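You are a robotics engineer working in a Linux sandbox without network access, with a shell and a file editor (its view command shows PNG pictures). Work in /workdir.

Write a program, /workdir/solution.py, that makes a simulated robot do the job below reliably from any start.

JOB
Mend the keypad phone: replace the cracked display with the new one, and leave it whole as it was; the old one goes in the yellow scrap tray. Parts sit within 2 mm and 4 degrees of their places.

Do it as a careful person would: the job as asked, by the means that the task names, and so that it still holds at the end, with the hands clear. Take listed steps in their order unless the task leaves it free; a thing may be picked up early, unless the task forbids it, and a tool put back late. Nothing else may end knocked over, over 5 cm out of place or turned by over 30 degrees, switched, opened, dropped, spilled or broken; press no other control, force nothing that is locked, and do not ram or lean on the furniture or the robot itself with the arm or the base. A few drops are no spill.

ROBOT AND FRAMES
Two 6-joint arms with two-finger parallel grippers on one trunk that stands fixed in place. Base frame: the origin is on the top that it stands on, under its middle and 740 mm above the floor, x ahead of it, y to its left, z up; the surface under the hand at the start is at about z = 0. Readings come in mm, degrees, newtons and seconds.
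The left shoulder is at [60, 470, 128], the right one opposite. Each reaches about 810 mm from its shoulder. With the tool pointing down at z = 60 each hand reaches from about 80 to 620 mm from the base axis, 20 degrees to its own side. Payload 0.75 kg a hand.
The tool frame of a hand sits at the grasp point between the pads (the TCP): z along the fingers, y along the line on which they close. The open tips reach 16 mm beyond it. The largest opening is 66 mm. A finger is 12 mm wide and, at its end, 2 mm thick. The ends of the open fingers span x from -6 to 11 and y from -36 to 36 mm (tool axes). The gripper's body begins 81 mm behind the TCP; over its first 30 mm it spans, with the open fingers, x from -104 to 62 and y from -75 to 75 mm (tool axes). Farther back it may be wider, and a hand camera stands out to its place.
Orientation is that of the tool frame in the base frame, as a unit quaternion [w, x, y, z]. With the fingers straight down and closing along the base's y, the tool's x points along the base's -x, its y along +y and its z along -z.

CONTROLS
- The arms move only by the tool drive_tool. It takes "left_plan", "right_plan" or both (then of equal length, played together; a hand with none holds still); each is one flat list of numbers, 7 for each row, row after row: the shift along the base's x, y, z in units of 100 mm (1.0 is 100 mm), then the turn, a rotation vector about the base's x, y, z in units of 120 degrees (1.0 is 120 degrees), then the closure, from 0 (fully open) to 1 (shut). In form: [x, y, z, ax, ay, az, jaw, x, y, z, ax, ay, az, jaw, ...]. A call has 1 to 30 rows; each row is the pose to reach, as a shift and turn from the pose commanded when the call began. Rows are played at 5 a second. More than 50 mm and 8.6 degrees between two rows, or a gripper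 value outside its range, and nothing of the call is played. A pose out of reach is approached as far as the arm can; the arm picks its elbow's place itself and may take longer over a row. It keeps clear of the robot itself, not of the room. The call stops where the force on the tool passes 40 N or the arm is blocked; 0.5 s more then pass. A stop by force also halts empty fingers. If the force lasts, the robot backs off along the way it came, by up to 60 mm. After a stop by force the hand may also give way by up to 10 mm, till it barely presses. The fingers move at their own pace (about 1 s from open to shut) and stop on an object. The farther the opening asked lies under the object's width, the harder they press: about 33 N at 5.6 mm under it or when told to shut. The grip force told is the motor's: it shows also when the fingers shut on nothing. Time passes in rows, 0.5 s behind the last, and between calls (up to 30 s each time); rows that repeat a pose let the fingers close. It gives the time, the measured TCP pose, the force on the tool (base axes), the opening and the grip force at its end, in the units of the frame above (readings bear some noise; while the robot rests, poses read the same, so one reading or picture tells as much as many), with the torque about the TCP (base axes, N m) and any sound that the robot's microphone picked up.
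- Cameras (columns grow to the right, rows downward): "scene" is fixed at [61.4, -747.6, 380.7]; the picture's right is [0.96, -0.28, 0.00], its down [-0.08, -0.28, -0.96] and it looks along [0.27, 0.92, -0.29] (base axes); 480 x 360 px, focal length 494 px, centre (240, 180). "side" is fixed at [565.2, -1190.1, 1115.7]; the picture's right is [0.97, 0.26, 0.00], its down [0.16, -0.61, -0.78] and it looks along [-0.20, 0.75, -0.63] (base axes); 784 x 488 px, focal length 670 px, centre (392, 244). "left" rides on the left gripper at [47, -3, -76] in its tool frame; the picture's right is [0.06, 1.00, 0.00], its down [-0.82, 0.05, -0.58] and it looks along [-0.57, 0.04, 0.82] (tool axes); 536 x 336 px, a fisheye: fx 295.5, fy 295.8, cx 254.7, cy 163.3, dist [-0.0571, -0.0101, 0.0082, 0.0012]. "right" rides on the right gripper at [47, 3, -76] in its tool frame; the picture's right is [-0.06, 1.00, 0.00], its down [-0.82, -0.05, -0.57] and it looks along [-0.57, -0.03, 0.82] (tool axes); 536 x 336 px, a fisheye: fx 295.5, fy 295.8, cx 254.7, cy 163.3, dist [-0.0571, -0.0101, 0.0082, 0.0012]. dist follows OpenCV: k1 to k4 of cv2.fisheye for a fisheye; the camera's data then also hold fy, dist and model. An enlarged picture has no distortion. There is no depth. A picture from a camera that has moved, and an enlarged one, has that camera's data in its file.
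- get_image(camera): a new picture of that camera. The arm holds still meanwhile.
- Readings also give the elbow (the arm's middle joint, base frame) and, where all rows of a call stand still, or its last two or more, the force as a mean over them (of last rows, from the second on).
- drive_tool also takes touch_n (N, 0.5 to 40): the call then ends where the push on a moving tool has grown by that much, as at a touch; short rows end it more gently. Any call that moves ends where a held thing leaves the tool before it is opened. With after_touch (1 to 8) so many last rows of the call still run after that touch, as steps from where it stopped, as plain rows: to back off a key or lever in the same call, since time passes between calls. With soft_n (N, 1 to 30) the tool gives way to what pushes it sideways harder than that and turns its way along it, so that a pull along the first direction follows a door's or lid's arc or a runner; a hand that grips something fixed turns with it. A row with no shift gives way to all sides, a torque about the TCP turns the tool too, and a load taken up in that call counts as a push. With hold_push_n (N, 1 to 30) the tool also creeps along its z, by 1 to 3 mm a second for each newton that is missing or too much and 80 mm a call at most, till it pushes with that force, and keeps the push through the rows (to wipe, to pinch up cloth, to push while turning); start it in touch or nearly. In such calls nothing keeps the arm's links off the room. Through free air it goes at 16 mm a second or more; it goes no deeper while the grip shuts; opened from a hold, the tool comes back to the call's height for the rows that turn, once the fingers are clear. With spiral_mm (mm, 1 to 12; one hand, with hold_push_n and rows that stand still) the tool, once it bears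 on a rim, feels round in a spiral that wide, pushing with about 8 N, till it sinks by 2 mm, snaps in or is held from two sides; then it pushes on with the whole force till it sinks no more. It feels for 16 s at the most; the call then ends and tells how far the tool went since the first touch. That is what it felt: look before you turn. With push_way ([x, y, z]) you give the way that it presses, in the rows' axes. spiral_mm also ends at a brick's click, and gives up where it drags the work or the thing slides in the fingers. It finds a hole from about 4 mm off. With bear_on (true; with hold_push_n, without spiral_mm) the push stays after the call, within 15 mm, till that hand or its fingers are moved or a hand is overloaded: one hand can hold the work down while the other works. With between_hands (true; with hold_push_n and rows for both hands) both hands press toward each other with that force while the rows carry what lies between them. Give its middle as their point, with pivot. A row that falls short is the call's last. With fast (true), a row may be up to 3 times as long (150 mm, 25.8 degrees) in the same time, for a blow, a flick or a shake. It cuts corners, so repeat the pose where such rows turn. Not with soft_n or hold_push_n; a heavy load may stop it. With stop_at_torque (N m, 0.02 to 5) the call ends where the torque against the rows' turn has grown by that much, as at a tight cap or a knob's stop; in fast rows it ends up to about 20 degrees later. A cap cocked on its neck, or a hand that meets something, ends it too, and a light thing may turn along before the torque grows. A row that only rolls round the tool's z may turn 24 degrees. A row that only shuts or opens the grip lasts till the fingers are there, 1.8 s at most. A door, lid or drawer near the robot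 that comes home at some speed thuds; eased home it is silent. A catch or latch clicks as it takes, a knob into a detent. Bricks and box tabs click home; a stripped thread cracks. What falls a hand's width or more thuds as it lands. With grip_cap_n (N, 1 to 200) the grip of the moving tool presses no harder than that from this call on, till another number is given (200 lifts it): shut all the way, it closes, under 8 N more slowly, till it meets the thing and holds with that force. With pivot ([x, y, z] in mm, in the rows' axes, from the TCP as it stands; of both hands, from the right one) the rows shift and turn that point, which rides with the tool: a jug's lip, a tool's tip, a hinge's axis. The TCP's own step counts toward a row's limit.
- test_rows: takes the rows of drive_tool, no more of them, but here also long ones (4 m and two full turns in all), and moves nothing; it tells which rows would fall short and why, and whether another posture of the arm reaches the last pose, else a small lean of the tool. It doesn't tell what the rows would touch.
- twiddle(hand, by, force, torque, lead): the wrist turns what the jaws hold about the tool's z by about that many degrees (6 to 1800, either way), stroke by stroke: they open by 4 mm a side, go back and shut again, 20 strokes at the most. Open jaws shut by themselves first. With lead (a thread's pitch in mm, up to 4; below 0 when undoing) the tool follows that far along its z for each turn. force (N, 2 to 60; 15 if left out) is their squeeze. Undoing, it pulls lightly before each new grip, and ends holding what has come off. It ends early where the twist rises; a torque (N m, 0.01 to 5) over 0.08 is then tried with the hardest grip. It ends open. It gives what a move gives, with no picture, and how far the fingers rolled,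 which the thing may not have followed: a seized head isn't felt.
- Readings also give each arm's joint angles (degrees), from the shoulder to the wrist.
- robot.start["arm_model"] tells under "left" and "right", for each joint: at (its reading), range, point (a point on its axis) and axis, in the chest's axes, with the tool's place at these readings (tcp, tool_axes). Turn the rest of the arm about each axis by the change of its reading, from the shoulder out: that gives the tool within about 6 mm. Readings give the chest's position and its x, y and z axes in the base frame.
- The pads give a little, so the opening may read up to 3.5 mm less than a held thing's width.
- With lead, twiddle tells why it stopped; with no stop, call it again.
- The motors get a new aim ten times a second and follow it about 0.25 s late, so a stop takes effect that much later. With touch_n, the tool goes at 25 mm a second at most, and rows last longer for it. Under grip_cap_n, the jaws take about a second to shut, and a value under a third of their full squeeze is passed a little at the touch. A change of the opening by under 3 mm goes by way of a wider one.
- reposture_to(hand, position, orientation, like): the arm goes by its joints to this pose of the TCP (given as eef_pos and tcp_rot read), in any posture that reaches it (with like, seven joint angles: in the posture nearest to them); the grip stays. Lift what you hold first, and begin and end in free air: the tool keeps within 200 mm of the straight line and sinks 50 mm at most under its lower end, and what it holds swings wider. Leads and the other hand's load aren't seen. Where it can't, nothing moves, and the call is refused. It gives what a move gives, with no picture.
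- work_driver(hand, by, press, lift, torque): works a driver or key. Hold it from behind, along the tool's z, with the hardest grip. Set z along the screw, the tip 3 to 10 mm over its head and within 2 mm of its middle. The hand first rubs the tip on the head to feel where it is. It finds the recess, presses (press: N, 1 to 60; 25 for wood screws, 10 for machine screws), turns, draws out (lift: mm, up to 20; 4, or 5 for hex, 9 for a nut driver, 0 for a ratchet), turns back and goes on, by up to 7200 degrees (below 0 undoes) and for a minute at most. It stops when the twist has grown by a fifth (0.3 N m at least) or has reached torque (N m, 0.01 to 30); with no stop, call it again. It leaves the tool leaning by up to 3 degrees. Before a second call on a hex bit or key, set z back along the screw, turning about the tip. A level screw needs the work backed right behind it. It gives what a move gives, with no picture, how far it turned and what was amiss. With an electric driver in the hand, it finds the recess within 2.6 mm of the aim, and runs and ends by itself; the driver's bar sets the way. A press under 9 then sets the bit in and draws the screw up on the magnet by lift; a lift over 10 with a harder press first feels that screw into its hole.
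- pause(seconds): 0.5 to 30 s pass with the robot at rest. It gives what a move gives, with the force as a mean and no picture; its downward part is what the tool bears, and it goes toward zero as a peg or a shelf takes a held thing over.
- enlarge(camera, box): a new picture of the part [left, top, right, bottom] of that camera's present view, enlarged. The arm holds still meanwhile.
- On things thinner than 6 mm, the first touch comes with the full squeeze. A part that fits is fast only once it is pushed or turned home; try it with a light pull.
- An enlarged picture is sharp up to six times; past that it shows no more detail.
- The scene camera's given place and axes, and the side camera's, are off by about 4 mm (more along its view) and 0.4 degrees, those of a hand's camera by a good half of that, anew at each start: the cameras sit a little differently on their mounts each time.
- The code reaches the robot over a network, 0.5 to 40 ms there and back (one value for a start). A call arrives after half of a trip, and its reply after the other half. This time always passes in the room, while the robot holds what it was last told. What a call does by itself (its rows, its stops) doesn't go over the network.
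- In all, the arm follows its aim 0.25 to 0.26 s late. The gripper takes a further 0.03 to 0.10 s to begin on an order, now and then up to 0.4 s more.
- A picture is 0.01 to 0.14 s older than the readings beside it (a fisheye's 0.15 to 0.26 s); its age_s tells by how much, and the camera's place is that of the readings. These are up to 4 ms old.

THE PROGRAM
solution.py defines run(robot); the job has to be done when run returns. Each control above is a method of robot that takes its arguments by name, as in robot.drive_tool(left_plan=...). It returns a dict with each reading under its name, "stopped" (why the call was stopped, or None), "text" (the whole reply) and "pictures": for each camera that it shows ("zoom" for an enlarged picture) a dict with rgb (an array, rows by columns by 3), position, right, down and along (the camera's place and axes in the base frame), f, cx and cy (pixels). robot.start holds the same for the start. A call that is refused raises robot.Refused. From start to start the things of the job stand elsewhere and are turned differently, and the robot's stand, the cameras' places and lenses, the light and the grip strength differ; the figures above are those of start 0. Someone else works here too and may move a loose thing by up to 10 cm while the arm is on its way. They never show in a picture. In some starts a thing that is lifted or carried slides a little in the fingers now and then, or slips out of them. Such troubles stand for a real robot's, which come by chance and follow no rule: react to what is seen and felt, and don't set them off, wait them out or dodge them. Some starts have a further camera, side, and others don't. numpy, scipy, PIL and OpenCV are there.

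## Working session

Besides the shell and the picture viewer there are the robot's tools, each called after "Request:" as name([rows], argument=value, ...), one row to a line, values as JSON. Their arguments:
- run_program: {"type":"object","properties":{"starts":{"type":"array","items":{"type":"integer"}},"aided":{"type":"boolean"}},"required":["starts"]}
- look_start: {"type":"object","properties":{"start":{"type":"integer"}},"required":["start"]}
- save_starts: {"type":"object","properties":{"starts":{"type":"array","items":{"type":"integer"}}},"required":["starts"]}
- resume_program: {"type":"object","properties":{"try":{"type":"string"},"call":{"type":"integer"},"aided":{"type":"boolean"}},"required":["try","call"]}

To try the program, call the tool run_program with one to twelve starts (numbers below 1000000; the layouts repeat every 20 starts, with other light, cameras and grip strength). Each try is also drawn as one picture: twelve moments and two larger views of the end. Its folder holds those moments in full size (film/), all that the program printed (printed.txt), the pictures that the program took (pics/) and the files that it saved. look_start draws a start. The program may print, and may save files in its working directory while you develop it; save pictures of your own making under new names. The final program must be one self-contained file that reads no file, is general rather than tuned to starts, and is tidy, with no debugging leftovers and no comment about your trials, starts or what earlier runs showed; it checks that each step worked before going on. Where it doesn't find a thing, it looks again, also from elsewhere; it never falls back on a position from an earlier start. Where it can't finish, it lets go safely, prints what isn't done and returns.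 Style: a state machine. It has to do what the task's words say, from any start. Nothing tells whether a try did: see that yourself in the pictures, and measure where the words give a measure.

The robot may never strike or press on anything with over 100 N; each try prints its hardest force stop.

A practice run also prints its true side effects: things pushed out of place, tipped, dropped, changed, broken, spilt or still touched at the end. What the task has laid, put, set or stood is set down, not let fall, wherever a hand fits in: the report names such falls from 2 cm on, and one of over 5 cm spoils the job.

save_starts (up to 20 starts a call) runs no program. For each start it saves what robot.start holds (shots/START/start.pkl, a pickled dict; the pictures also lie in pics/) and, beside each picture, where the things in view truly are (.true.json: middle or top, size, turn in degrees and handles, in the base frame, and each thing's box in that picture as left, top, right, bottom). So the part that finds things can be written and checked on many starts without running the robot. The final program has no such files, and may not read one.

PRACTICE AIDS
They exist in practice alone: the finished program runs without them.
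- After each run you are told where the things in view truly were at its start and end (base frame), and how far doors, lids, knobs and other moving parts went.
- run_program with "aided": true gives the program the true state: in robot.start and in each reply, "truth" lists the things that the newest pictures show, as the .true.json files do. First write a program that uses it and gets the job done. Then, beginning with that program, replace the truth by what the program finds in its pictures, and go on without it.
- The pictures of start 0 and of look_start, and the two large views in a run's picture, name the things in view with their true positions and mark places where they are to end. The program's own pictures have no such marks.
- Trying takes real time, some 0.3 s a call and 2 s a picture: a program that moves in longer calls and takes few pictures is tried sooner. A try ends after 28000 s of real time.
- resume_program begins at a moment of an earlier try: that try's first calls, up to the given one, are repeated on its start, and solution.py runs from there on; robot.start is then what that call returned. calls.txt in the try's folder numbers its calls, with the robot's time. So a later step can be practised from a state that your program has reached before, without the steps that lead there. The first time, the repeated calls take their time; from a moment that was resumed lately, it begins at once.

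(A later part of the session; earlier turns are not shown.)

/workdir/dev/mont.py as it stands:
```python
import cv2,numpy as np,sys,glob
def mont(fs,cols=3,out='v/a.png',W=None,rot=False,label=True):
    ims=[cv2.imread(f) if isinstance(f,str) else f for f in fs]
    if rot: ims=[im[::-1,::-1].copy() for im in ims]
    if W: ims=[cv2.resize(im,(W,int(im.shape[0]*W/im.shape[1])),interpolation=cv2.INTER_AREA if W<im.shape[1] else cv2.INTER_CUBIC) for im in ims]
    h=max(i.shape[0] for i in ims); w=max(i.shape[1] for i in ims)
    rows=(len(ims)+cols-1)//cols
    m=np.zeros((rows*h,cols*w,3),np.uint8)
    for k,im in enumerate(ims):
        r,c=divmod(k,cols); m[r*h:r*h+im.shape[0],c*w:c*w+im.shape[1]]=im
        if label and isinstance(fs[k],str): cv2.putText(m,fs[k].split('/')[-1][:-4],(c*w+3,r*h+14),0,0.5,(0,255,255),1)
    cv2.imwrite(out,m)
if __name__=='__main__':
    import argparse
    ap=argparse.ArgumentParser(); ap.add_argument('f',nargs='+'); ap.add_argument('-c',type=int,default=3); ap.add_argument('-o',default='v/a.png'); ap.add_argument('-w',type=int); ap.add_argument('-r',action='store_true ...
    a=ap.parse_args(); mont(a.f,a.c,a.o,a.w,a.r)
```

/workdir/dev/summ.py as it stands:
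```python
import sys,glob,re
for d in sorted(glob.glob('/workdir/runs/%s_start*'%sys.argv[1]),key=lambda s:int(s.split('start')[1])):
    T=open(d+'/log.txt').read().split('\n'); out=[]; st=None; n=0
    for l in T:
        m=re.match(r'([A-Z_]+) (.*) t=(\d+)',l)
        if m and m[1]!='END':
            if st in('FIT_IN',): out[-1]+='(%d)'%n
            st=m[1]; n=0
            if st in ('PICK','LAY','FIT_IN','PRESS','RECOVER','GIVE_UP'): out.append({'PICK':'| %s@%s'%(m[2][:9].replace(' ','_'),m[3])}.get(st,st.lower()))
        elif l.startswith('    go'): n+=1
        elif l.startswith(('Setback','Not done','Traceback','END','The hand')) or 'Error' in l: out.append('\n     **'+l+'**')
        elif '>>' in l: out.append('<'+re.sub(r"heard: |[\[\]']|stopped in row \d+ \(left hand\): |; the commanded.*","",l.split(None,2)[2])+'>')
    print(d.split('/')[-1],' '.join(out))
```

Request:
run_program(starts=[0,1,3,5,7,8,9,10,12,13,15,18], aided=true)

```text
start 0: the program ran to its end; ended at 279 s after 157 calls; force stops 0; side effects: none; picture: runs/021_start0/film.png
truly, at the start (base frame, mm): new display middle [233.0, 170.0, 14.0], turned -90.0 degrees; front shell middle [263.0, -20.0, 24.0], turned -90.0 degrees; battery cover middle [263.0, -20.0, 29.0], turned -90.0 degrees; yellow scrap tray top [368.0, 195.0, 4.0], turned 90.0 degrees; scrap tray middle [368.0, 195.0, 12.0], turned -90.0 degrees; leaflet middle [580.0, -48.0, 133.0], turned -86.0 degrees; wide camera middle [335.0, -435.0, 15.0], turned -90.0 degrees; loudspeaker middle [279.0, -435.0, 15.0], turned -90.0 degrees; card reader middle [391.0, -435.0, 15.0], turned -90.0 degrees; headphone socket middle [223.0, -435.0, 16.0], turned -90.0 degrees; zoom camera middle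 [335.0, -493.0, 15.0], turned -90.0 degrees; camera bezel middle [391.0, -493.0, 15.0], turned -90.0 degrees; vibration motor middle [279.0, -493.0, 15.0], turned -90.0 degrees; small parts board middle [316.0, -493.0, 7.0], turned -90.0 degrees
truly, at the end (base frame, mm): new display middle [263.0, 6.0, 24.0], turned -90.0 degrees; keypad middle [263.0, -45.0, 24.0], turned -90.0 degrees; circuit board middle [263.0, -15.0, 31.0], turned -79.0 degrees; block battery middle [281.0, -30.0, 31.0], turned -90.0 degrees; front shell middle [263.0, -20.0, 24.0], turned -90.0 degrees; battery frame middle [280.0, -28.0, 30.0], turned -90.0 degrees; battery cover middle [347.0, -4.0, 7.0], turned -90.0 degrees; cracked display middle [365.0, 194.0, 6.0], turned -90.0 degrees; yellow scrap tray top [368.0, 195.0, 4.0], turned 90.0 degrees; wide camera middle [335.0, -435.0, 15.0], turned -90.0 degrees; loudspeaker middle [279.0, -435.0, 15.0], turned -90.0 degrees; card reader middle [391.0, -435.0, 15.0], turned -90.0 degrees; headphone socket middle [223.0, -435.0, 16.0], turned -90.0 degrees; zoom camera middle [335.0, -493.0, 15.0], turned -90.0 degrees; scrap tray middle [368.0, 195.0, 12.0], turned -90.0 degrees; vibration motor middle [279.0, -493.0, 15.0], turned -90.0 degrees
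Not done: the board with frame and battery is still to be fitted.
Not done: the battery cover is still to be fitted.
END t=279 steps left 2, pictures 43

start 1: the program ran to its end; ended at 133 s after 70 calls; force stops 0; side effects: none; picture: runs/021_start1/film.png
truly, at the start (base frame, mm): new display middle [233.0, 170.0, 14.0], turned -90.0 degrees; front shell middle [263.0, -20.0, 24.0], turned -90.0 degrees; battery cover middle [263.0, -20.0, 29.0], turned -90.0 degrees; yellow scrap tray top [368.0, 195.0, 4.0], turned 90.0 degrees; leaflet middle [572.0, -68.0, 133.0], turned -84.0 degrees; scrap tray middle [368.0, 195.0, 12.0], turned -90.0 degrees; wide camera middle [335.0, -435.0, 15.0], turned -90.0 degrees; loudspeaker middle [279.0, -435.0, 15.0], turned -90.0 degrees; card reader middle [391.0, -435.0, 15.0], turned -90.0 degrees; headphone socket middle [223.0, -435.0, 16.0], turned -90.0 degrees; zoom camera middle [335.0, -493.0, 15.0], turned -90.0 degrees; vibration motor middle [279.0, -493.0, 15.0], turned -90.0 degrees; camera bezel middle [391.0, -493.0, 15.0], turned -90.0 degrees; small parts board middle [316.0, -493.0, 7.0], turned -90.0 degrees; earpiece middle [223.0, -493.0, 15.0], turned -90.0 degrees
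truly, at the end (base frame, mm): new display middle [233.0, 170.0, 14.0], turned -90.0 degrees; keypad middle [263.0, -45.0, 24.0], turned -90.0 degrees; circuit board middle [205.0, -7.0, 6.0], turned -90.0 degrees; block battery middle [184.0, -24.0, 6.0], turned -90.0 degrees; front shell middle [263.0, -20.0, 24.0], turned -90.0 degrees; battery frame middle [185.0, -22.0, 4.0], turned -90.0 degrees; battery cover middle [348.0, 0.0, 7.0], turned -90.0 degrees; cracked display middle [263.0, 6.0, 24.0], turned -90.0 degrees; yellow scrap tray top [368.0, 195.0, 4.0], turned 90.0 degrees; wide camera middle [335.0, -435.0, 15.0], turned -90.0 degrees; loudspeaker middle [279.0, -435.0, 15.0], turned -90.0 degrees; card reader middle [391.0, -435.0, 15.0], turned -90.0 degrees; headphone socket middle [223.0, -435.0, 16.0], turned -90.0 degrees; scrap tray middle [368.0, 195.0, 12.0], turned -90.0 degrees; zoom camera middle [335.0, -493.0, 15.0], turned -90.0 degrees; vibration motor middle [279.0, -493.0, 15.0], turned -90.0 degrees
Not done: the board with frame and battery is still to be laid aside.
Not done: the cracked display is still to be put in the scrap tray.
Not done: the new display is still to be fitted.
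Not done: the board with frame and battery is still to be fitted.
Not done: the battery cover is still to be fitted.
END t=133 steps left 5, pictures 20

start 3: the program ran to its end; ended at 298 s after 175 calls; force stops 0; side effects: none; picture: runs/021_start3/film.png
truly, at the start (base frame, mm): new display middle [233.0, 270.0, 14.0], turned -90.0 degrees; front shell middle [263.0, 80.0, 24.0], turned -90.0 degrees; battery cover middle [263.0, 80.0, 29.0], turned -90.0 degrees; yellow scrap tray top [368.0, 295.0, 4.0], turned 90.0 degrees; speaker cover middle [403.0, -451.0, 9.0], turned -90.0 degrees; chip shield middle [335.0, -451.0, 15.0], turned -90.0 degrees; camera bezel middle [391.0, -393.0, 15.0], turned -90.0 degrees; zoom camera middle [335.0, -393.0, 15.0], turned -90.0 degrees; port board middle [279.0, -451.0, 15.0], turned -90.0 degrees; small parts board middle [316.0, -393.0, 7.0], turned -90.0 degrees; card reader middle [391.0, -335.0, 15.0], turned -90.0 degrees; vibration motor middle [279.0, -393.0, 15.0], turned -90.0 degrees; wide camera middle [335.0, -335.0, 15.0], turned -90.0 degrees; selfie camera middle [223.0, -451.0, 15.0], turned -90.0 degrees; loudspeaker middle [279.0, -335.0, 15.0], turned -90.0 degrees; earpiece middle [223.0, -393.0, 15.0], turned -90.0 degrees
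truly, at the end (base frame, mm): new display middle [263.0, 106.0, 24.0], turned -90.0 degrees; front shell middle [263.0, 80.0, 24.0], turned -90.0 degrees; battery cover middle [263.0, 80.0, 32.0], turned -90.0 degrees; cracked display middle [367.0, 297.0, 6.0], turned -90.0 degrees; yellow scrap tray top [368.0, 295.0, 4.0], turned 90.0 degrees; wide camera middle [335.0, -335.0, 15.0], turned -90.0 degrees; loudspeaker middle [279.0, -335.0, 15.0], turned -90.0 degrees; zoom camera middle [335.0, -393.0, 15.0], turned -90.0 degrees; card reader middle [391.0, -335.0, 15.0], turned -90.0 degrees; vibration motor middle [279.0, -393.0, 15.0], turned -90.0 degrees; headphone socket middle [223.0, -335.0, 16.0], turned -90.0 degrees; camera bezel middle [391.0, -393.0, 15.0], turned -90.0 degrees; small parts board middle [316.0, -393.0, 7.0], turned -90.0 degrees; scrap tray middle [368.0, 295.0, 12.0], turned -90.0 degrees; earpiece middle [223.0, -393.0, 15.0], turned -90.0 degrees; chip shield middle [335.0, -451.0, 15.0], turned -90.0 degrees
Not done: the battery cover is still to be fitted.
END t=298 steps left 1, pictures 44

start 5: the program ran to its end; ended at 313 s after 189 calls; force stops 0; side effects: none; picture: runs/021_start5/film.png
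truly, at the start (base frame, mm): new display middle [233.0, 170.0, 14.0], turned -90.0 degrees; front shell middle [263.0, -20.0, 24.0], turned -90.0 degrees; battery cover middle [263.0, -20.0, 29.0], turned -90.0 degrees; yellow scrap tray top [368.0, 195.0, 4.0], turned 90.0 degrees; scrap tray middle [368.0, 195.0, 12.0], turned -90.0 degrees; leaflet middle [581.0, 19.0, 133.0], turned -91.0 degrees; wide camera middle [335.0, -435.0, 15.0], turned -90.0 degrees; card reader middle [391.0, -435.0, 15.0], turned -90.0 degrees; loudspeaker middle [279.0, -435.0, 15.0], turned -90.0 degrees; headphone socket middle [223.0, -435.0, 16.0], turned -90.0 degrees; zoom camera middle [335.0, -493.0, 15.0], turned -90.0 degrees; camera bezel middle [391.0, -493.0, 15.0], turned -90.0 degrees
truly, at the end (base frame, mm): new display middle [263.0, 6.0, 24.0], turned -90.0 degrees; front shell middle [263.0, -20.0, 24.0], turned -90.0 degrees; battery cover middle [263.0, -21.0, 33.0], turned -90.0 degrees; cracked display middle [369.0, 198.0, 6.0], turned -89.0 degrees; yellow scrap tray top [368.0, 195.0, 4.0], turned 90.0 degrees; wide camera middle [335.0, -435.0, 15.0], turned -90.0 degrees; loudspeaker middle [279.0, -435.0, 15.0], turned -90.0 degrees; scrap tray middle [368.0, 195.0, 12.0], turned -90.0 degrees; card reader middle [391.0, -435.0, 15.0], turned -90.0 degrees; headphone socket middle [223.0, -435.0, 16.0], turned -90.0 degrees; zoom camera middle [335.0, -493.0, 15.0], turned -90.0 degrees; vibration motor middle [279.0, -493.0, 15.0], turned -90.0 degrees; camera bezel middle [391.0, -493.0, 15.0], turned -90.0 degrees; small parts board middle [316.0, -493.0, 7.0], turned -90.0 degrees; earpiece middle [223.0, -493.0, 15.0], turned -90.0 degrees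; leaflet middle [581.0, 19.0, 133.0], turned -91.0 degrees
Not done: the battery cover is still to be fitted.
END t=313 steps left 1, pictures 51

start 7: the program ran to its end; ended at 344 s after 196 calls; force stops 0; side effects: none; picture: runs/021_start7/film.png
truly, at the start (base frame, mm): new display middle [183.0, 220.0, 14.0], turned -85.0 degrees; front shell middle [213.0, 30.0, 24.0], turned -90.0 degrees; battery cover middle [213.0, 30.0, 29.0], turned -90.0 degrees; yellow scrap tray top [318.0, 245.0, 4.0], turned 90.0 degrees; leaflet middle [501.0, 59.0, 133.0], turned -89.0 degrees; scrap tray middle [318.0, 245.0, 12.0], turned -90.0 degrees; card reader middle [341.0, -385.0, 15.0], turned -90.0 degrees; wide camera middle [285.0, -385.0, 15.0], turned -90.0 degrees; loudspeaker middle [229.0, -385.0, 15.0], turned -90.0 degrees
truly, at the end (base frame, mm): new display middle [213.0, 56.0, 24.0], turned -90.0 degrees; front shell middle [213.0, 30.0, 24.0], turned -90.0 degrees; battery cover middle [213.0, 30.0, 30.0], turned -90.0 degrees; cracked display middle [323.0, 242.0, 6.0], turned -91.0 degrees; yellow scrap tray top [319.0, 244.0, 4.0], turned 90.0 degrees; card reader middle [341.0, -385.0, 15.0], turned -90.0 degrees; wide camera middle [285.0, -385.0, 15.0], turned -90.0 degrees; loudspeaker middle [229.0, -385.0, 15.0], turned -90.0 degrees; scrap tray middle [319.0, 244.0, 12.0], turned -90.0 degrees; camera bezel middle [341.0, -443.0, 15.0], turned -90.0 degrees; zoom camera middle [285.0, -443.0, 15.0], turned -90.0 degrees; vibration motor middle [229.0, -443.0, 15.0], turned -90.0 degrees; small parts board middle [266.0, -443.0, 7.0], turned -90.0 degrees; headphone socket middle [173.0, -385.0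, 16.0], turned -90.0 degrees; leaflet middle [501.0, 59.0, 133.0], turned -89.0 degrees; chip shield middle [285.0, -501.0, 15.0], turned -90.0 degrees
END t=344 steps left 0, pictures 51

start 8: the program ran to its end; ended at 304 s after 163 calls; force stops 0; side effects: none; picture: runs/021_start8/film.png
truly, at the start (base frame, mm): new display middle [283.0, 170.0, 14.0], turned -90.0 degrees; front shell middle [313.0, -20.0, 24.0], turned -90.0 degrees; battery cover middle [313.0, -20.0, 29.0], turned -90.0 degrees; yellow scrap tray top [418.0, 195.0, 4.0], turned 90.0 degrees; scrap tray middle [418.0, 195.0, 12.0], turned -90.0 degrees; leaflet middle [638.0, 88.0, 133.0], turned -91.0 degrees; loudspeaker middle [329.0, -435.0, 15.0], turned -90.0 degrees; wide camera middle [385.0, -435.0, 15.0], turned -90.0 degrees; headphone socket middle [273.0, -435.0, 16.0], turned -90.0 degrees; card reader middle [441.0, -435.0, 15.0], turned -90.0 degrees; vibration motor middle [329.0, -493.0, 15.0], turned -90.0 degrees
truly, at the end (base frame, mm): new display middle [313.0, 6.0, 24.0], turned -90.0 degrees; keypad middle [313.0, -45.0, 24.0], turned -90.0 degrees; circuit board middle [369.0, 9.0, 7.0], turned -90.0 degrees; block battery middle [309.0, -39.0, 33.0], turned -91.0 degrees; front shell middle [313.0, -20.0, 24.0], turned -90.0 degrees; battery frame middle [327.0, -27.0, 28.0], turned -94.0 degrees; battery cover middle [229.0, 2.0, 7.0], turned -90.0 degrees; cracked display middle [408.0, 195.0, 6.0], turned -89.0 degrees; yellow scrap tray top [418.0, 195.0, 4.0], turned 90.0 degrees; loudspeaker middle [329.0, -435.0, 15.0], turned -90.0 degrees; headphone socket middle [273.0, -435.0, 16.0], turned -90.0 degrees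; wide camera middle [385.0, -435.0, 15.0], turned -90.0 degrees; vibration motor middle [329.0, -493.0, 15.0], turned -90.0 degrees; card reader middle [441.0, -435.0, 15.0], turned -90.0 degrees; earpiece middle [273.0, -493.0, 15.0], turned -90.0 degrees; zoom camera middle [385.0, -493.0, 15.0], turned -90.0 degrees
Not done: the board with frame and battery is still to be fitted.
Not done: the battery cover is still to be fitted.
END t=304 steps left 2, pictures 41

start 9: the program ran to its end; ended at 383 s after 228 calls; force stops 0; side effects: none; picture: runs/021_start9/film.png
truly, at the start (base frame, mm): new display middle [231.0, 170.0, 14.0], turned -93.0 degrees; front shell middle [263.0, -20.0, 24.0], turned -90.0 degrees; battery cover middle [263.0, -20.0, 29.0], turned -90.0 degrees; yellow scrap tray top [368.0, 195.0, 4.0], turned 90.0 degrees; scrap tray middle [368.0, 195.0, 12.0], turned -90.0 degrees; leaflet middle [580.0, -116.0, 133.0], turned -95.0 degrees; wide camera middle [335.0, -435.0, 15.0], turned -90.0 degrees; loudspeaker middle [279.0, -435.0, 15.0], turned -90.0 degrees; card reader middle [391.0, -435.0, 15.0], turned -90.0 degrees; headphone socket middle [223.0, -435.0, 16.0], turned -90.0 degrees; zoom camera middle [335.0, -493.0, 15.0], turned -90.0 degrees; vibration motor middle [279.0, -493.0, 15.0], turned -90.0 degrees; camera bezel middle [391.0, -493.0, 15.0], turned -90.0 degrees; small parts board middle [316.0, -493.0, 7.0], turned -90.0 degrees; earpiece middle [223.0, -493.0, 15.0], turned -90.0 degrees
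truly, at the end (base frame, mm): new display middle [263.0, 6.0, 24.0], turned -90.0 degrees; front shell middle [263.0, -20.0, 24.0], turned -90.0 degrees; battery cover middle [264.0, -20.0, 34.0], turned -90.0 degrees; cracked display middle [372.0, 196.0, 6.0], turned -90.0 degrees; yellow scrap tray top [369.0, 195.0, 4.0], turned 90.0 degrees; wide camera middle [335.0, -435.0, 15.0], turned -90.0 degrees; loudspeaker middle [279.0, -435.0, 15.0], turned -90.0 degrees; scrap tray middle [369.0, 195.0, 12.0], turned -90.0 degrees; card reader middle [391.0, -435.0, 15.0], turned -90.0 degrees; headphone socket middle [223.0, -435.0, 16.0], turned -90.0 degrees; zoom camera middle [335.0, -493.0, 15.0], turned -90.0 degrees; vibration motor middle [279.0, -493.0, 15.0], turned -90.0 degrees; camera bezel middle [391.0, -493.0, 15.0], turned -90.0 degrees; small parts board middle [316.0, -493.0, 7.0], turned -90.0 degrees; earpiece middle [223.0, -493.0, 15.0], turned -90.0 degrees; chip shield middle [335.0, -551.0, 15.0], turned -90.0 degrees
Not done: the battery cover is still to be fitted.
END t=383 steps left 1, pictures 56

start 10: the program ran to its end; ended at 363 s after 214 calls; force stops 0; side effects: none; picture: runs/021_start10/film.png
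truly, at the start (base frame, mm): new display middle [233.0, 170.0, 14.0], turned -90.0 degrees; front shell middle [263.0, -20.0, 24.0], turned -90.0 degrees; battery cover middle [263.0, -20.0, 29.0], turned -90.0 degrees; yellow scrap tray top [368.0, 195.0, 4.0], turned 90.0 degrees; scrap tray middle [368.0, 195.0, 12.0], turned -90.0 degrees; leaflet middle [550.0, -41.0, 133.0], turned -88.0 degrees; wide camera middle [335.0, -435.0, 15.0], turned -90.0 degrees; card reader middle [391.0, -435.0, 15.0], turned -90.0 degrees; loudspeaker middle [279.0, -435.0, 15.0], turned -90.0 degrees; headphone socket middle [223.0, -435.0, 16.0], turned -90.0 degrees; zoom camera middle [335.0, -493.0, 15.0], turned -90.0 degrees; camera bezel middle [391.0, -493.0, 15.0], turned -90.0 degrees; vibration motor middle [279.0, -493.0, 15.0], turned -90.0 degrees; small parts board middle [316.0, -493.0, 7.0], turned -90.0 degrees; earpiece middle [223.0, -493.0, 15.0], turned -90.0 degrees
truly, at the end (base frame, mm): new display middle [263.0, 6.0, 24.0], turned -90.0 degrees; front shell middle [263.0, -20.0, 24.0], turned -90.0 degrees; battery cover middle [263.0, -20.0, 30.0], turned -90.0 degrees; cracked display middle [365.0, 198.0, 6.0], turned -89.0 degrees; yellow scrap tray top [368.0, 195.0, 4.0], turned 90.0 degrees; wide camera middle [335.0, -435.0, 15.0], turned -90.0 degrees; loudspeaker middle [279.0, -435.0, 15.0], turned -90.0 degrees; scrap tray middle [368.0, 195.0, 12.0], turned -90.0 degrees; card reader middle [391.0, -435.0, 15.0], turned -90.0 degrees; headphone socket middle [223.0, -435.0, 16.0], turned -90.0 degrees; zoom camera middle [335.0, -493.0, 15.0], turned -90.0 degrees; vibration motor middle [279.0, -493.0, 15.0], turned -90.0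 degrees; leaflet middle [550.0, -41.0, 133.0], turned -88.0 degrees; camera bezel middle [391.0, -493.0, 15.0], turned -90.0 degrees; small parts board middle [316.0, -493.0, 7.0], turned -90.0 degrees; earpiece middle [223.0, -493.0, 15.0], turned -90.0 degrees
END t=364 steps left 0, pictures 50

start 12: the program ran to its end; ended at 388 s after 232 calls; force stops 0; side effects: none; picture: runs/021_start12/film.png
truly, at the start (base frame, mm): new display middle [233.0, 170.0, 14.0], turned -90.0 degrees; front shell middle [263.0, -20.0, 24.0], turned -90.0 degrees; battery cover middle [263.0, -20.0, 29.0], turned -90.0 degrees; yellow scrap tray top [368.0, 195.0, 4.0], turned 90.0 degrees; scrap tray middle [368.0, 195.0, 12.0], turned -90.0 degrees; leaflet middle [561.0, 31.0, 133.0], turned -89.0 degrees; wide camera middle [335.0, -435.0, 15.0], turned -90.0 degrees; loudspeaker middle [279.0, -435.0, 15.0], turned -90.0 degrees; card reader middle [391.0, -435.0, 15.0], turned -90.0 degrees; headphone socket middle [223.0, -435.0, 16.0], turned -90.0 degrees; zoom camera middle [335.0, -493.0, 15.0], turned -90.0 degrees; vibration motor middle [279.0, -493.0, 15.0], turned -90.0 degrees; camera bezel middle [391.0, -493.0, 15.0], turned -90.0 degrees; small parts board middle [316.0, -493.0, 7.0], turned -90.0 degrees; earpiece middle [223.0, -493.0, 15.0], turned -90.0 degrees
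truly, at the end (base frame, mm): new display middle [263.0, 6.0, 24.0], turned -90.0 degrees; front shell middle [263.0, -20.0, 24.0], turned -90.0 degrees; battery cover middle [263.0, -20.0, 32.0], turned -90.0 degrees; cracked display middle [377.0, 193.0, 6.0], turned -90.0 degrees; yellow scrap tray top [370.0, 195.0, 4.0], turned 90.0 degrees; wide camera middle [335.0, -435.0, 15.0], turned -90.0 degrees; loudspeaker middle [279.0, -435.0, 15.0], turned -90.0 degrees; scrap tray middle [370.0, 195.0, 12.0], turned -90.0 degrees; card reader middle [391.0, -435.0, 15.0], turned -90.0 degrees; headphone socket middle [223.0, -435.0, 16.0], turned -90.0 degrees; zoom camera middle [335.0, -493.0, 15.0], turned -90.0 degrees; vibration motor middle [279.0, -493.0, 15.0], turned -90.0 degrees; camera bezel middle [391.0, -493.0, 15.0], turned -90.0 degrees; small parts board middle [316.0, -493.0, 7.0], turned -90.0 degrees; leaflet middle [561.0, 31.0, 133.0], turned -89.0 degrees; earpiece middle [223.0, -493.0, 15.0], turned -90.0 degrees
Not done: the battery cover is still to be fitted.
END t=388 steps left 1, pictures 58

start 13: the program ran to its end; ended at 325 s after 200 calls; force stops 0; side effects: none; picture: runs/021_start13/film.png
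truly, at the start (base frame, mm): new display middle [234.0, 171.0, 14.0], turned -94.0 degrees; front shell middle [263.0, -20.0, 24.0], turned -90.0 degrees; battery cover middle [263.0, -20.0, 29.0], turned -90.0 degrees; yellow scrap tray top [368.0, 195.0, 4.0], turned 90.0 degrees; leaflet middle [584.0, -55.0, 133.0], turned -85.0 degrees; scrap tray middle [368.0, 195.0, 12.0], turned -90.0 degrees; wide camera middle [335.0, -435.0, 15.0], turned -90.0 degrees; loudspeaker middle [279.0, -435.0, 15.0], turned -90.0 degrees; card reader middle [391.0, -435.0, 15.0], turned -90.0 degrees; headphone socket middle [223.0, -435.0, 16.0], turned -90.0 degrees; zoom camera middle [335.0, -493.0, 15.0], turned -90.0 degrees; camera bezel middle [391.0, -493.0, 15.0], turned -90.0 degrees; vibration motor middle [279.0, -493.0, 15.0], turned -90.0 degrees; small parts board middle [316.0, -493.0, 7.0], turned -90.0 degrees
truly, at the end (base frame, mm): new display middle [263.0, 6.0, 24.0], turned -90.0 degrees; front shell middle [263.0, -20.0, 24.0], turned -90.0 degrees; battery cover middle [263.0, -20.0, 30.0], turned -90.0 degrees; cracked display middle [369.0, 198.0, 6.0], turned -90.0 degrees; yellow scrap tray top [369.0, 195.0, 4.0], turned 90.0 degrees; wide camera middle [335.0, -435.0, 15.0], turned -90.0 degrees; scrap tray middle [369.0, 195.0, 12.0], turned -90.0 degrees; loudspeaker middle [279.0, -435.0, 15.0], turned -90.0 degrees; card reader middle [391.0, -435.0, 15.0], turned -90.0 degrees; headphone socket middle [223.0, -435.0, 16.0], turned -90.0 degrees; zoom camera middle [335.0, -493.0, 15.0], turned -90.0 degrees; vibration motor middle [279.0, -493.0, 15.0], turned -90.0 degrees; small parts board middle [316.0, -493.0, 7.0], turned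 -90.0 degrees; camera bezel middle [391.0, -493.0, 15.0], turned -90.0 degrees; earpiece middle [223.0, -493.0, 15.0], turned -90.0 degrees; chip shield middle [335.0, -551.0, 15.0], turned -90.0 degrees
END t=325 steps left 0, pictures 54

start 15: the program ran to its end; ended at 279 s after 167 calls; force stops 0; side effects: none; picture: runs/021_start15/film.png
truly, at the start (base frame, mm): new display middle [233.0, 170.0, 14.0], turned -90.0 degrees; front shell middle [263.0, -20.0, 24.0], turned -90.0 degrees; battery cover middle [263.0, -20.0, 29.0], turned -90.0 degrees; yellow scrap tray top [338.0, 136.0, 4.0], turned -13.0 degrees; scrap tray middle [338.0, 136.0, 12.0], turned 167.0 degrees; leaflet middle [566.0, -107.0, 133.0], turned -91.0 degrees; wide camera middle [335.0, -435.0, 15.0], turned -90.0 degrees; loudspeaker middle [279.0, -435.0, 15.0], turned -90.0 degrees; card reader middle [391.0, -435.0, 15.0], turned -90.0 degrees; headphone socket middle [223.0, -435.0, 16.0], turned -90.0 degrees; zoom camera middle [335.0, -493.0, 15.0], turned -90.0 degrees; vibration motor middle [279.0, -493.0, 15.0], turned -90.0 degrees; camera bezel middle [391.0, -493.0, 15.0], turned -90.0 degrees; small parts board middle [316.0, -493.0, 7.0], turned -90.0 degrees
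truly, at the end (base frame, mm): new display middle [263.0, 6.0, 24.0], turned -90.0 degrees; front shell middle [263.0, -20.0, 24.0], turned -90.0 degrees; battery cover middle [263.0, -20.0, 30.0], turned -90.0 degrees; cracked display middle [343.0, 129.0, 6.0], turned -91.0 degrees; yellow scrap tray top [339.0, 136.0, 4.0], turned -13.0 degrees; scrap tray middle [339.0, 136.0, 12.0], turned 167.0 degrees; wide camera middle [335.0, -435.0, 15.0], turned -90.0 degrees; loudspeaker middle [279.0, -435.0, 15.0], turned -90.0 degrees; card reader middle [391.0, -435.0, 15.0], turned -90.0 degrees; headphone socket middle [223.0, -435.0, 16.0], turned -90.0 degrees; zoom camera middle [335.0, -493.0, 15.0], turned -90.0 degrees; vibration motor middle [279.0, -493.0, 15.0], turned -90.0 degrees; camera bezel middle [391.0, -493.0, 15.0], turned -90.0 degrees; small parts board middle [316.0, -493.0, 7.0], turned -90.0 degrees; earpiece middle [223.0, -493.0, 15.0], turned -90.0 degrees; chip shield middle [335.0, -551.0, 15.0], turned -90.0 degrees
END t=279 steps left 0, pictures 43

start 18: the program ran to its end; ended at 323 s after 198 calls; force stops 0; side effects: none; picture: runs/021_start18/film.png
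truly, at the start (base frame, mm): new display middle [283.0, 270.0, 14.0], turned -90.0 degrees; front shell middle [313.0, 80.0, 24.0], turned -90.0 degrees; battery cover middle [313.0, 80.0, 29.0], turned -90.0 degrees; yellow scrap tray top [418.0, 295.0, 4.0], turned 90.0 degrees; scrap tray middle [418.0, 295.0, 12.0], turned -90.0 degrees; leaflet middle [608.0, 107.0, 133.0], turned -85.0 degrees; headphone socket middle [273.0, -335.0, 16.0], turned -90.0 degrees; loudspeaker middle [329.0, -335.0, 15.0], turned -90.0 degrees; wide camera middle [385.0, -335.0, 15.0], turned -90.0 degrees; card reader middle [441.0, -335.0, 15.0], turned -90.0 degrees; earpiece middle [273.0, -393.0, 15.0], turned -90.0 degrees; vibration motor middle [329.0, -393.0, 15.0], turned -90.0 degrees; zoom camera middle [385.0, -393.0, 15.0], turned -90.0 degrees; small parts board middle [366.0, -393.0, 7.0], turned -90.0 degrees
truly, at the end (base frame, mm): new display middle [313.0, 106.0, 24.0], turned -90.0 degrees; front shell middle [313.0, 80.0, 24.0], turned -90.0 degrees; battery cover middle [313.0, 79.0, 32.0], turned -90.0 degrees; cracked display middle [416.0, 299.0, 6.0], turned -90.0 degrees; yellow scrap tray top [417.0, 295.0, 4.0], turned 90.0 degrees; loudspeaker middle [329.0, -335.0, 15.0], turned -90.0 degrees; headphone socket middle [273.0, -335.0, 16.0], turned -90.0 degrees; vibration motor middle [329.0, -393.0, 15.0], turned -90.0 degrees; wide camera middle [385.0, -335.0, 15.0], turned -90.0 degrees; earpiece middle [273.0, -393.0, 15.0], turned -90.0 degrees; zoom camera middle [385.0, -393.0, 15.0], turned -90.0 degrees; scrap tray middle [417.0, 295.0, 12.0], turned -90.0 degrees; small parts board middle [366.0, -393.0, 7.0], turned -90.0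 degrees; port board middle [329.0, -451.0, 15.0], turned -90.0 degrees; card reader middle [441.0, -335.0, 15.0], turned -90.0 degrees; selfie camera middle [273.0, -451.0, 15.0], turned -90.0 degrees
Not done: the battery cover is still to be fitted.
END t=323 steps left 1, pictures 50
```

```bash
cd /workdir && python dev/summ.py 021 | grep -v "Not done"
```

```text
021_start0 | battery_c@30 <pop> lay | board_wit@71 <pop> lay | cracked_d@123 lay | new_displ@168 fit_in(9) | board_wit@219 fit_in <the held thing left the tool> 
     **Setback: the board with frame and battery left the fingers**(2) recover <the left upper arm leant on something, up to 64 N, hardest press of base, trunk or arm so far: 62 N, stops so far: 1, the arm was blocked (upper arm on something outside)> 
     **Setback: the arm was stopped: stopped in row 5 (left hand): the arm was blocked (upper arm on something outside); the commanded pose is now the measured one** give_up 
     **END t=279 steps left 2, pictures 43**
021_start1 | battery_c@30 <pop> lay | board_wit@72 <pop> lay <the held thing left the tool> 
     **Setback: the board with frame and battery left the fingers** recover <the left upper arm leant on something, up to 140 N, hardest press of base, trunk or arm so far: 139 N, stops so far: 1, the arm was blocked (upper arm on something outside)> 
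     **Setback: the arm was stopped: stopped in row 5 (left hand): the arm was blocked (upper arm on something outside); the commanded pose is now the measured one** give_up 
     **END t=133 steps left 5, pictures 20**
021_start3 | battery_c@30 <pop> lay | board_wit@76 <pop> lay | cracked_d@126 lay | new_displ@169 fit_in(4) | board_wit@203 fit_in(3) <snap> | battery_c@240 <the held thing left the tool> 
     **Setback: the battery cover left the fingers** recover | battery_c@266 fit_in(3) 
     **Setback: the battery cover does not lie in its seat** give_up 
     **END t=298 steps left 1, pictures 44**
021_start5 | battery_c@35 <pop> lay | board_wit@77 <pop> lay | cracked_d@138 lay | new_displ@178 fit_in(4) | board_wit@214 fit_in <snap>(3) | battery_c@248 fit_in(3) 
     **Setback: the battery cover does not lie in its seat** recover | battery_c@286 fit_in(2) 
     **Setback: the battery cover does not lie in its seat** give_up 
     **END t=313 steps left 1, pictures 51**
021_start7 | battery_c@31 <pop> lay | board_wit@73 <pop> lay | cracked_d@126 lay | new_displ@188 fit_in(4) | board_wit@223 fit_in <the held thing left the tool> 
     **Setback: the board with frame and battery left the fingers**(1) recover | board_wit@249 fit_in <snap>(5) <pop> press <snap> | battery_c@312 fit_in(3) 
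     **END t=344 steps left 0, pictures 51**
021_start8 | battery_c@32 <pop> lay | board_wit@73 <pop> lay | cracked_d@149 lay | new_displ@197 fit_in(4) | board_wit@238 fit_in 
     **Setback: the board with frame and battery left the fingers**(2) recover <the left upper arm leant on something, up to 62 N, hardest press of base, trunk or arm so far: 57 N, stops so far: 1, the arm was blocked (upper arm on something outside)> 
     **Setback: the arm was stopped: stopped in row 4 (left hand): the arm was blocked (upper arm on something outside); the commanded pose is now the measured one** give_up 
     **END t=304 steps left 2, pictures 41**
021_start9 | battery_c@35 <pop> lay | board_wit@81 <pop> lay | cracked_d@166 lay | new_displ@210 fit_in(11) | board_wit@264 fit_in <snap>(3) | battery_c@298 fit_in(3) 
     **Setback: the battery cover does not lie in its seat** recover | battery_c@345 fit_in(2) 
     **Setback: the battery cover does not lie in its seat** give_up 
     **END t=383 steps left 1, pictures 56**
021_start10 | battery_c@36 <pop> lay | board_wit@77 <pop> lay | cracked_d@144 lay | new_displ@189 fit_in(4) | board_wit@225 fit_in(3) <snap> | battery_c@264 fit_in(3) 
     **Setback: the battery cover does not lie in its seat** recover | battery_c@328 fit_in(2) 
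     **END t=364 steps left 0, pictures 50**
021_start12 | battery_c@36 <pop> lay | board_wit@77 <pop> lay | cracked_d@136 lay | new_displ@184 fit_in(5) | board_wit@218 fit_in(4) press 
     **Setback: the catch of the board with frame and battery did not take** recover | board_wit@284 <pop> fit_in(2) <snap> | battery_c@328 fit_in(3) 
     **Setback: the battery cover does not lie in its seat** recover | battery_c@361 fit_in(2) 
     **Setback: the battery cover does not lie in its seat** give_up 
     **END t=388 steps left 1, pictures 58**
021_start13 | battery_c@35 <pop> lay | board_wit@85 <pop> lay | cracked_d@136 lay | new_displ@184 fit_in(7) | board_wit@224 fit_in <snap>(4) | battery_c@259 fit_in(3) 
     **Setback: the battery cover does not lie in its seat** recover | battery_c@293 fit_in(2) 
     **END t=325 steps left 0, pictures 54**
021_start15 | battery_c@34 <pop> lay | board_wit@76 <pop> lay | cracked_d@131 lay | new_displ@173 fit_in(4) | board_wit@207 fit_in(3) <snap> | battery_c@242 fit_in(3) 
     **END t=279 steps left 0, pictures 43**
021_start18 | battery_c@31 <pop> lay | board_wit@80 <pop> lay | cracked_d@138 lay | new_displ@180 fit_in(6) | board_wit@220 fit_in <snap>(3) | battery_c@257 fit_in(3) 
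     **Setback: the battery cover does not lie in its seat** recover | battery_c@291 fit_in(2) 
     **Setback: the battery cover does not lie in its seat** give_up 
     **END t=323 steps left 1, pictures 50**
```

```bash
cd /workdir && for s in 0 1 8; do echo == $s; grep -n -B200 "upper arm leant" runs/021_start$s/log.txt | grep -E "    go|>>|^[0-9]+-[A-Z]" | tail -14 | cut -c1-170; done; tail -8 runs/021_start1/calls.txt | cut -c1-200
```

```text
== 0
210-    go 247.2 [-80.73  52.17  58.  ] miss [-0.58  0.73  1.93  0.08 -0.32 -0.37] F [ 1.  -4.4 -0.9] w 65.5
213-    go 251.9 [-81.21  52.91 100.  ] miss [ 0.2  -0.5  -0.96  0.   -0.    0.24] F [-0.5  1.4 -2.1] w 65.5
214-    go 254.5 [-82.98 120.14 170.  ] miss [ 1.53 -2.07  2.93 -0.46  0.25  0.33] F [ 1.4 -3.   1.2] w 65.5
225-    go 260.4 [ 28.36 312.12 190.  ] miss [-0.96  0.04  5.03 -0.22  0.    0.41] F [ 2.2 -1.9  0.2] w 65.5
236-    go 266.2 [  1.34 181.47 190.  ] miss [ 1.44  0.14 -5.87  0.75  0.33 -0.09] F [-0.7  2.8 -1.7] w 65.5
247-    go 272.3 [ 25.4  442.08 190.  ] miss [-0.76  1.24  4.93 -0.15 -0.4  -0.16] F [ 0.7 -1.1  0.4] w 65.5
258:      >> 277.1 ['the left upper arm leant on something, up to 64 N', 'hardest press of base, trunk or arm so far: 62 N', 'stops so far: 1', 'stopped in row 5 (left ha
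259-    go 277.1 [-82.52 349.6  170.  ] miss [46.84 44.54  8.23  0.45  0.48  2.1 ] F [ 0.7  1.3 -0.8] w 65.5
261-Setback: the arm was stopped: stopped in row 5 (left hand): the arm was blocked (upper arm on something outside); the commanded pose is now the measured one
262-GIVE_UP board with frame and battery t=277 err [ 1.64  0.04 -1.37  0.42  1.3   0.  ]
263-Not done: the board with frame and battery is still to be fitted.
264-Not done: the battery cover is still to be fitted.
265-WITHDRAW board with frame and battery t=277 err [ 1.64  0.04 -1.37  0.42  1.3   0.  ]
266:      >> 278.6 ['the left upper arm leant on something, up to 16 N', 'hardest press of base, trunk or arm so far: 62 N', 'stops so far: 1']
== 1
96-    go 113.6 [ 32.33 304.55 190.  ] miss [ 0.29  2.7   3.95 -0.08 -0.47 -0.25] F [ 2.4 -0.8  0.6] w 65.9
107-    go 119.6 [  2.83 174.44 190.  ] miss [-1.51 -0.2  -4.55  0.73  0.5   0.22] F [-1.7  3.3 -2.3] w 65.9
118-    go 126.5 [ 31.84 434.55 190.  ] miss [-1.01  1.6   2.65  0.33 -0.23  0.23] F [ 2.2 -0.3  1.8] w 65.9
129:      >> 131.2 ['the left upper arm leant on something, up to 140 N', 'hardest press of base, trunk or arm so far: 139 N', 'stops so far: 1', 'stopped in row 5 (left 
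130-    go 131.2 [-77.82 344.13 170.  ] miss [51.09 46.8   4.75  0.6   0.54  3.22] F [-0.3  1.3 -1.5] w 65.9
132-Setback: the arm was stopped: stopped in row 5 (left hand): the arm was blocked (upper arm on something outside); the commanded pose is now the measured one
133-GIVE_UP board with frame and battery t=131 err [ 1.19  2.8  -0.05 -1.3   1.07 -0.1 ]
134-Not done: the board with frame and battery is still to be laid aside.
135-Not done: the cracked display is still to be put in the scrap tray.
136-Not done: the new display is still to be fitted.
137-Not done: the board with frame and battery is still to be fitted.
138-Not done: the battery cover is still to be fitted.
139-WITHDRAW board with frame and battery t=131 err [ 1.19  2.8  -0.05 -1.3   1.07 -0.1 ]
140:      >> 132.7 ['the left upper arm leant on something, up to 14 N', 'hardest press of base, trunk or arm so far: 139 N', 'stops so far: 1']
== 8
216-    go 272.3 [87.51 91.46 58.  ] miss [-0.1  -0.39 -0.36  0.04  0.11 -0.08] F [ 4.2 -4.  -0.9] w 65.9
219-    go 277.0 [ 87.4   91.07 100.  ] miss [ 0.6  -0.6   1.04  0.17  0.16  0.16] F [ 2.5 -1.9 -0.7] w 65.9
220-    go 279.5 [ 82.84 159.32 170.  ] miss [ 1.52  0.3   2.64 -0.03  0.25  0.11] F [ 2.8 -4.6  2.2] w 65.9
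231-    go 285.5 [-34.44 296.46 190.  ] miss [-0.1   1.93  6.64 -0.76 -0.49 -0.03] F [ 1.5 -3.1  1.4] w 65.9
242-    go 291.6 [-57.27 165.01 190.  ] miss [-1.3  -1.07 -6.26  0.05  0.33  0.1 ] F [-1.5  3.6 -1.2] w 65.9
253-    go 298.2 [-41.58 426.26 190.  ] miss [-1.2   2.93  4.04  0.22  0.16  0.1 ] F [ 1.8 -0.6  0.6] w 65.9
264:      >> 302.7 ['the left upper arm leant on something, up to 62 N', 'hardest press of base, trunk or arm so far: 57 N', 'stops so far: 1', 'stopped in row 4 (left ha
265-    go 302.7 [-146.47  330.36  170.  ] miss [54.9  47.83  8.84 -0.18  0.44  1.4 ] F [-0.9  0.6 -2.3] w 65.9
267-Setback: the arm was stopped: stopped in row 4 (left hand): the arm was blocked (upper arm on something outside); the commanded pose is now the measured one
268-GIVE_UP board with frame and battery t=303 err [-0.1   4.83  0.94 -2.94  1.21  0.11]
269-Not done: the board with frame and battery is still to be fitted.
270-Not done: the battery cover is still to be fitted.
271-WITHDRAW board with frame and battery t=303 err [-0.1   4.83  0.94 -2.94  1.21  0.11]
272:      >> 304.3 ['the left upper arm leant on something, up to 7 N', 'hardest press of base, trunk or arm so far: 57 N', 'stops so far: 1']
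63 113.6 s drive_tool
64 113.6 s enlarge
65 119.6 s drive_tool
66 119.6 s enlarge
67 126.5 s drive_tool
68 126.5 s enlarge
69 131.2 s drive_tool
70 132.7 s drive_tool
```

```bash
cd /workdir && ls runs/021_start1/film runs/021_start0/film; python dev/mont.py shots/0/pics/000_side.png shots/1/pics/000_scene.png runs/021_start1/film/1[01]* runs/021_start0/film/11* runs/021_start8/film/11* -c 3 -w 520
```

```text
runs/021_start0/film:
00_0s.png
01_26s.png
02_45s.png
03_63s.png
04_83s.png
05_103s.png
06_119s.png
07_147s.png
08_177s.png
09_210s.png
10_247s.png
11_279s.png

runs/021_start1/film:
00_0s.png
01_19s.png
02_26s.png
03_38s.png
04_52s.png
05_63s.png
06_69s.png
07_82s.png
08_96s.png
09_114s.png
10_120s.png
11_133s.png
```

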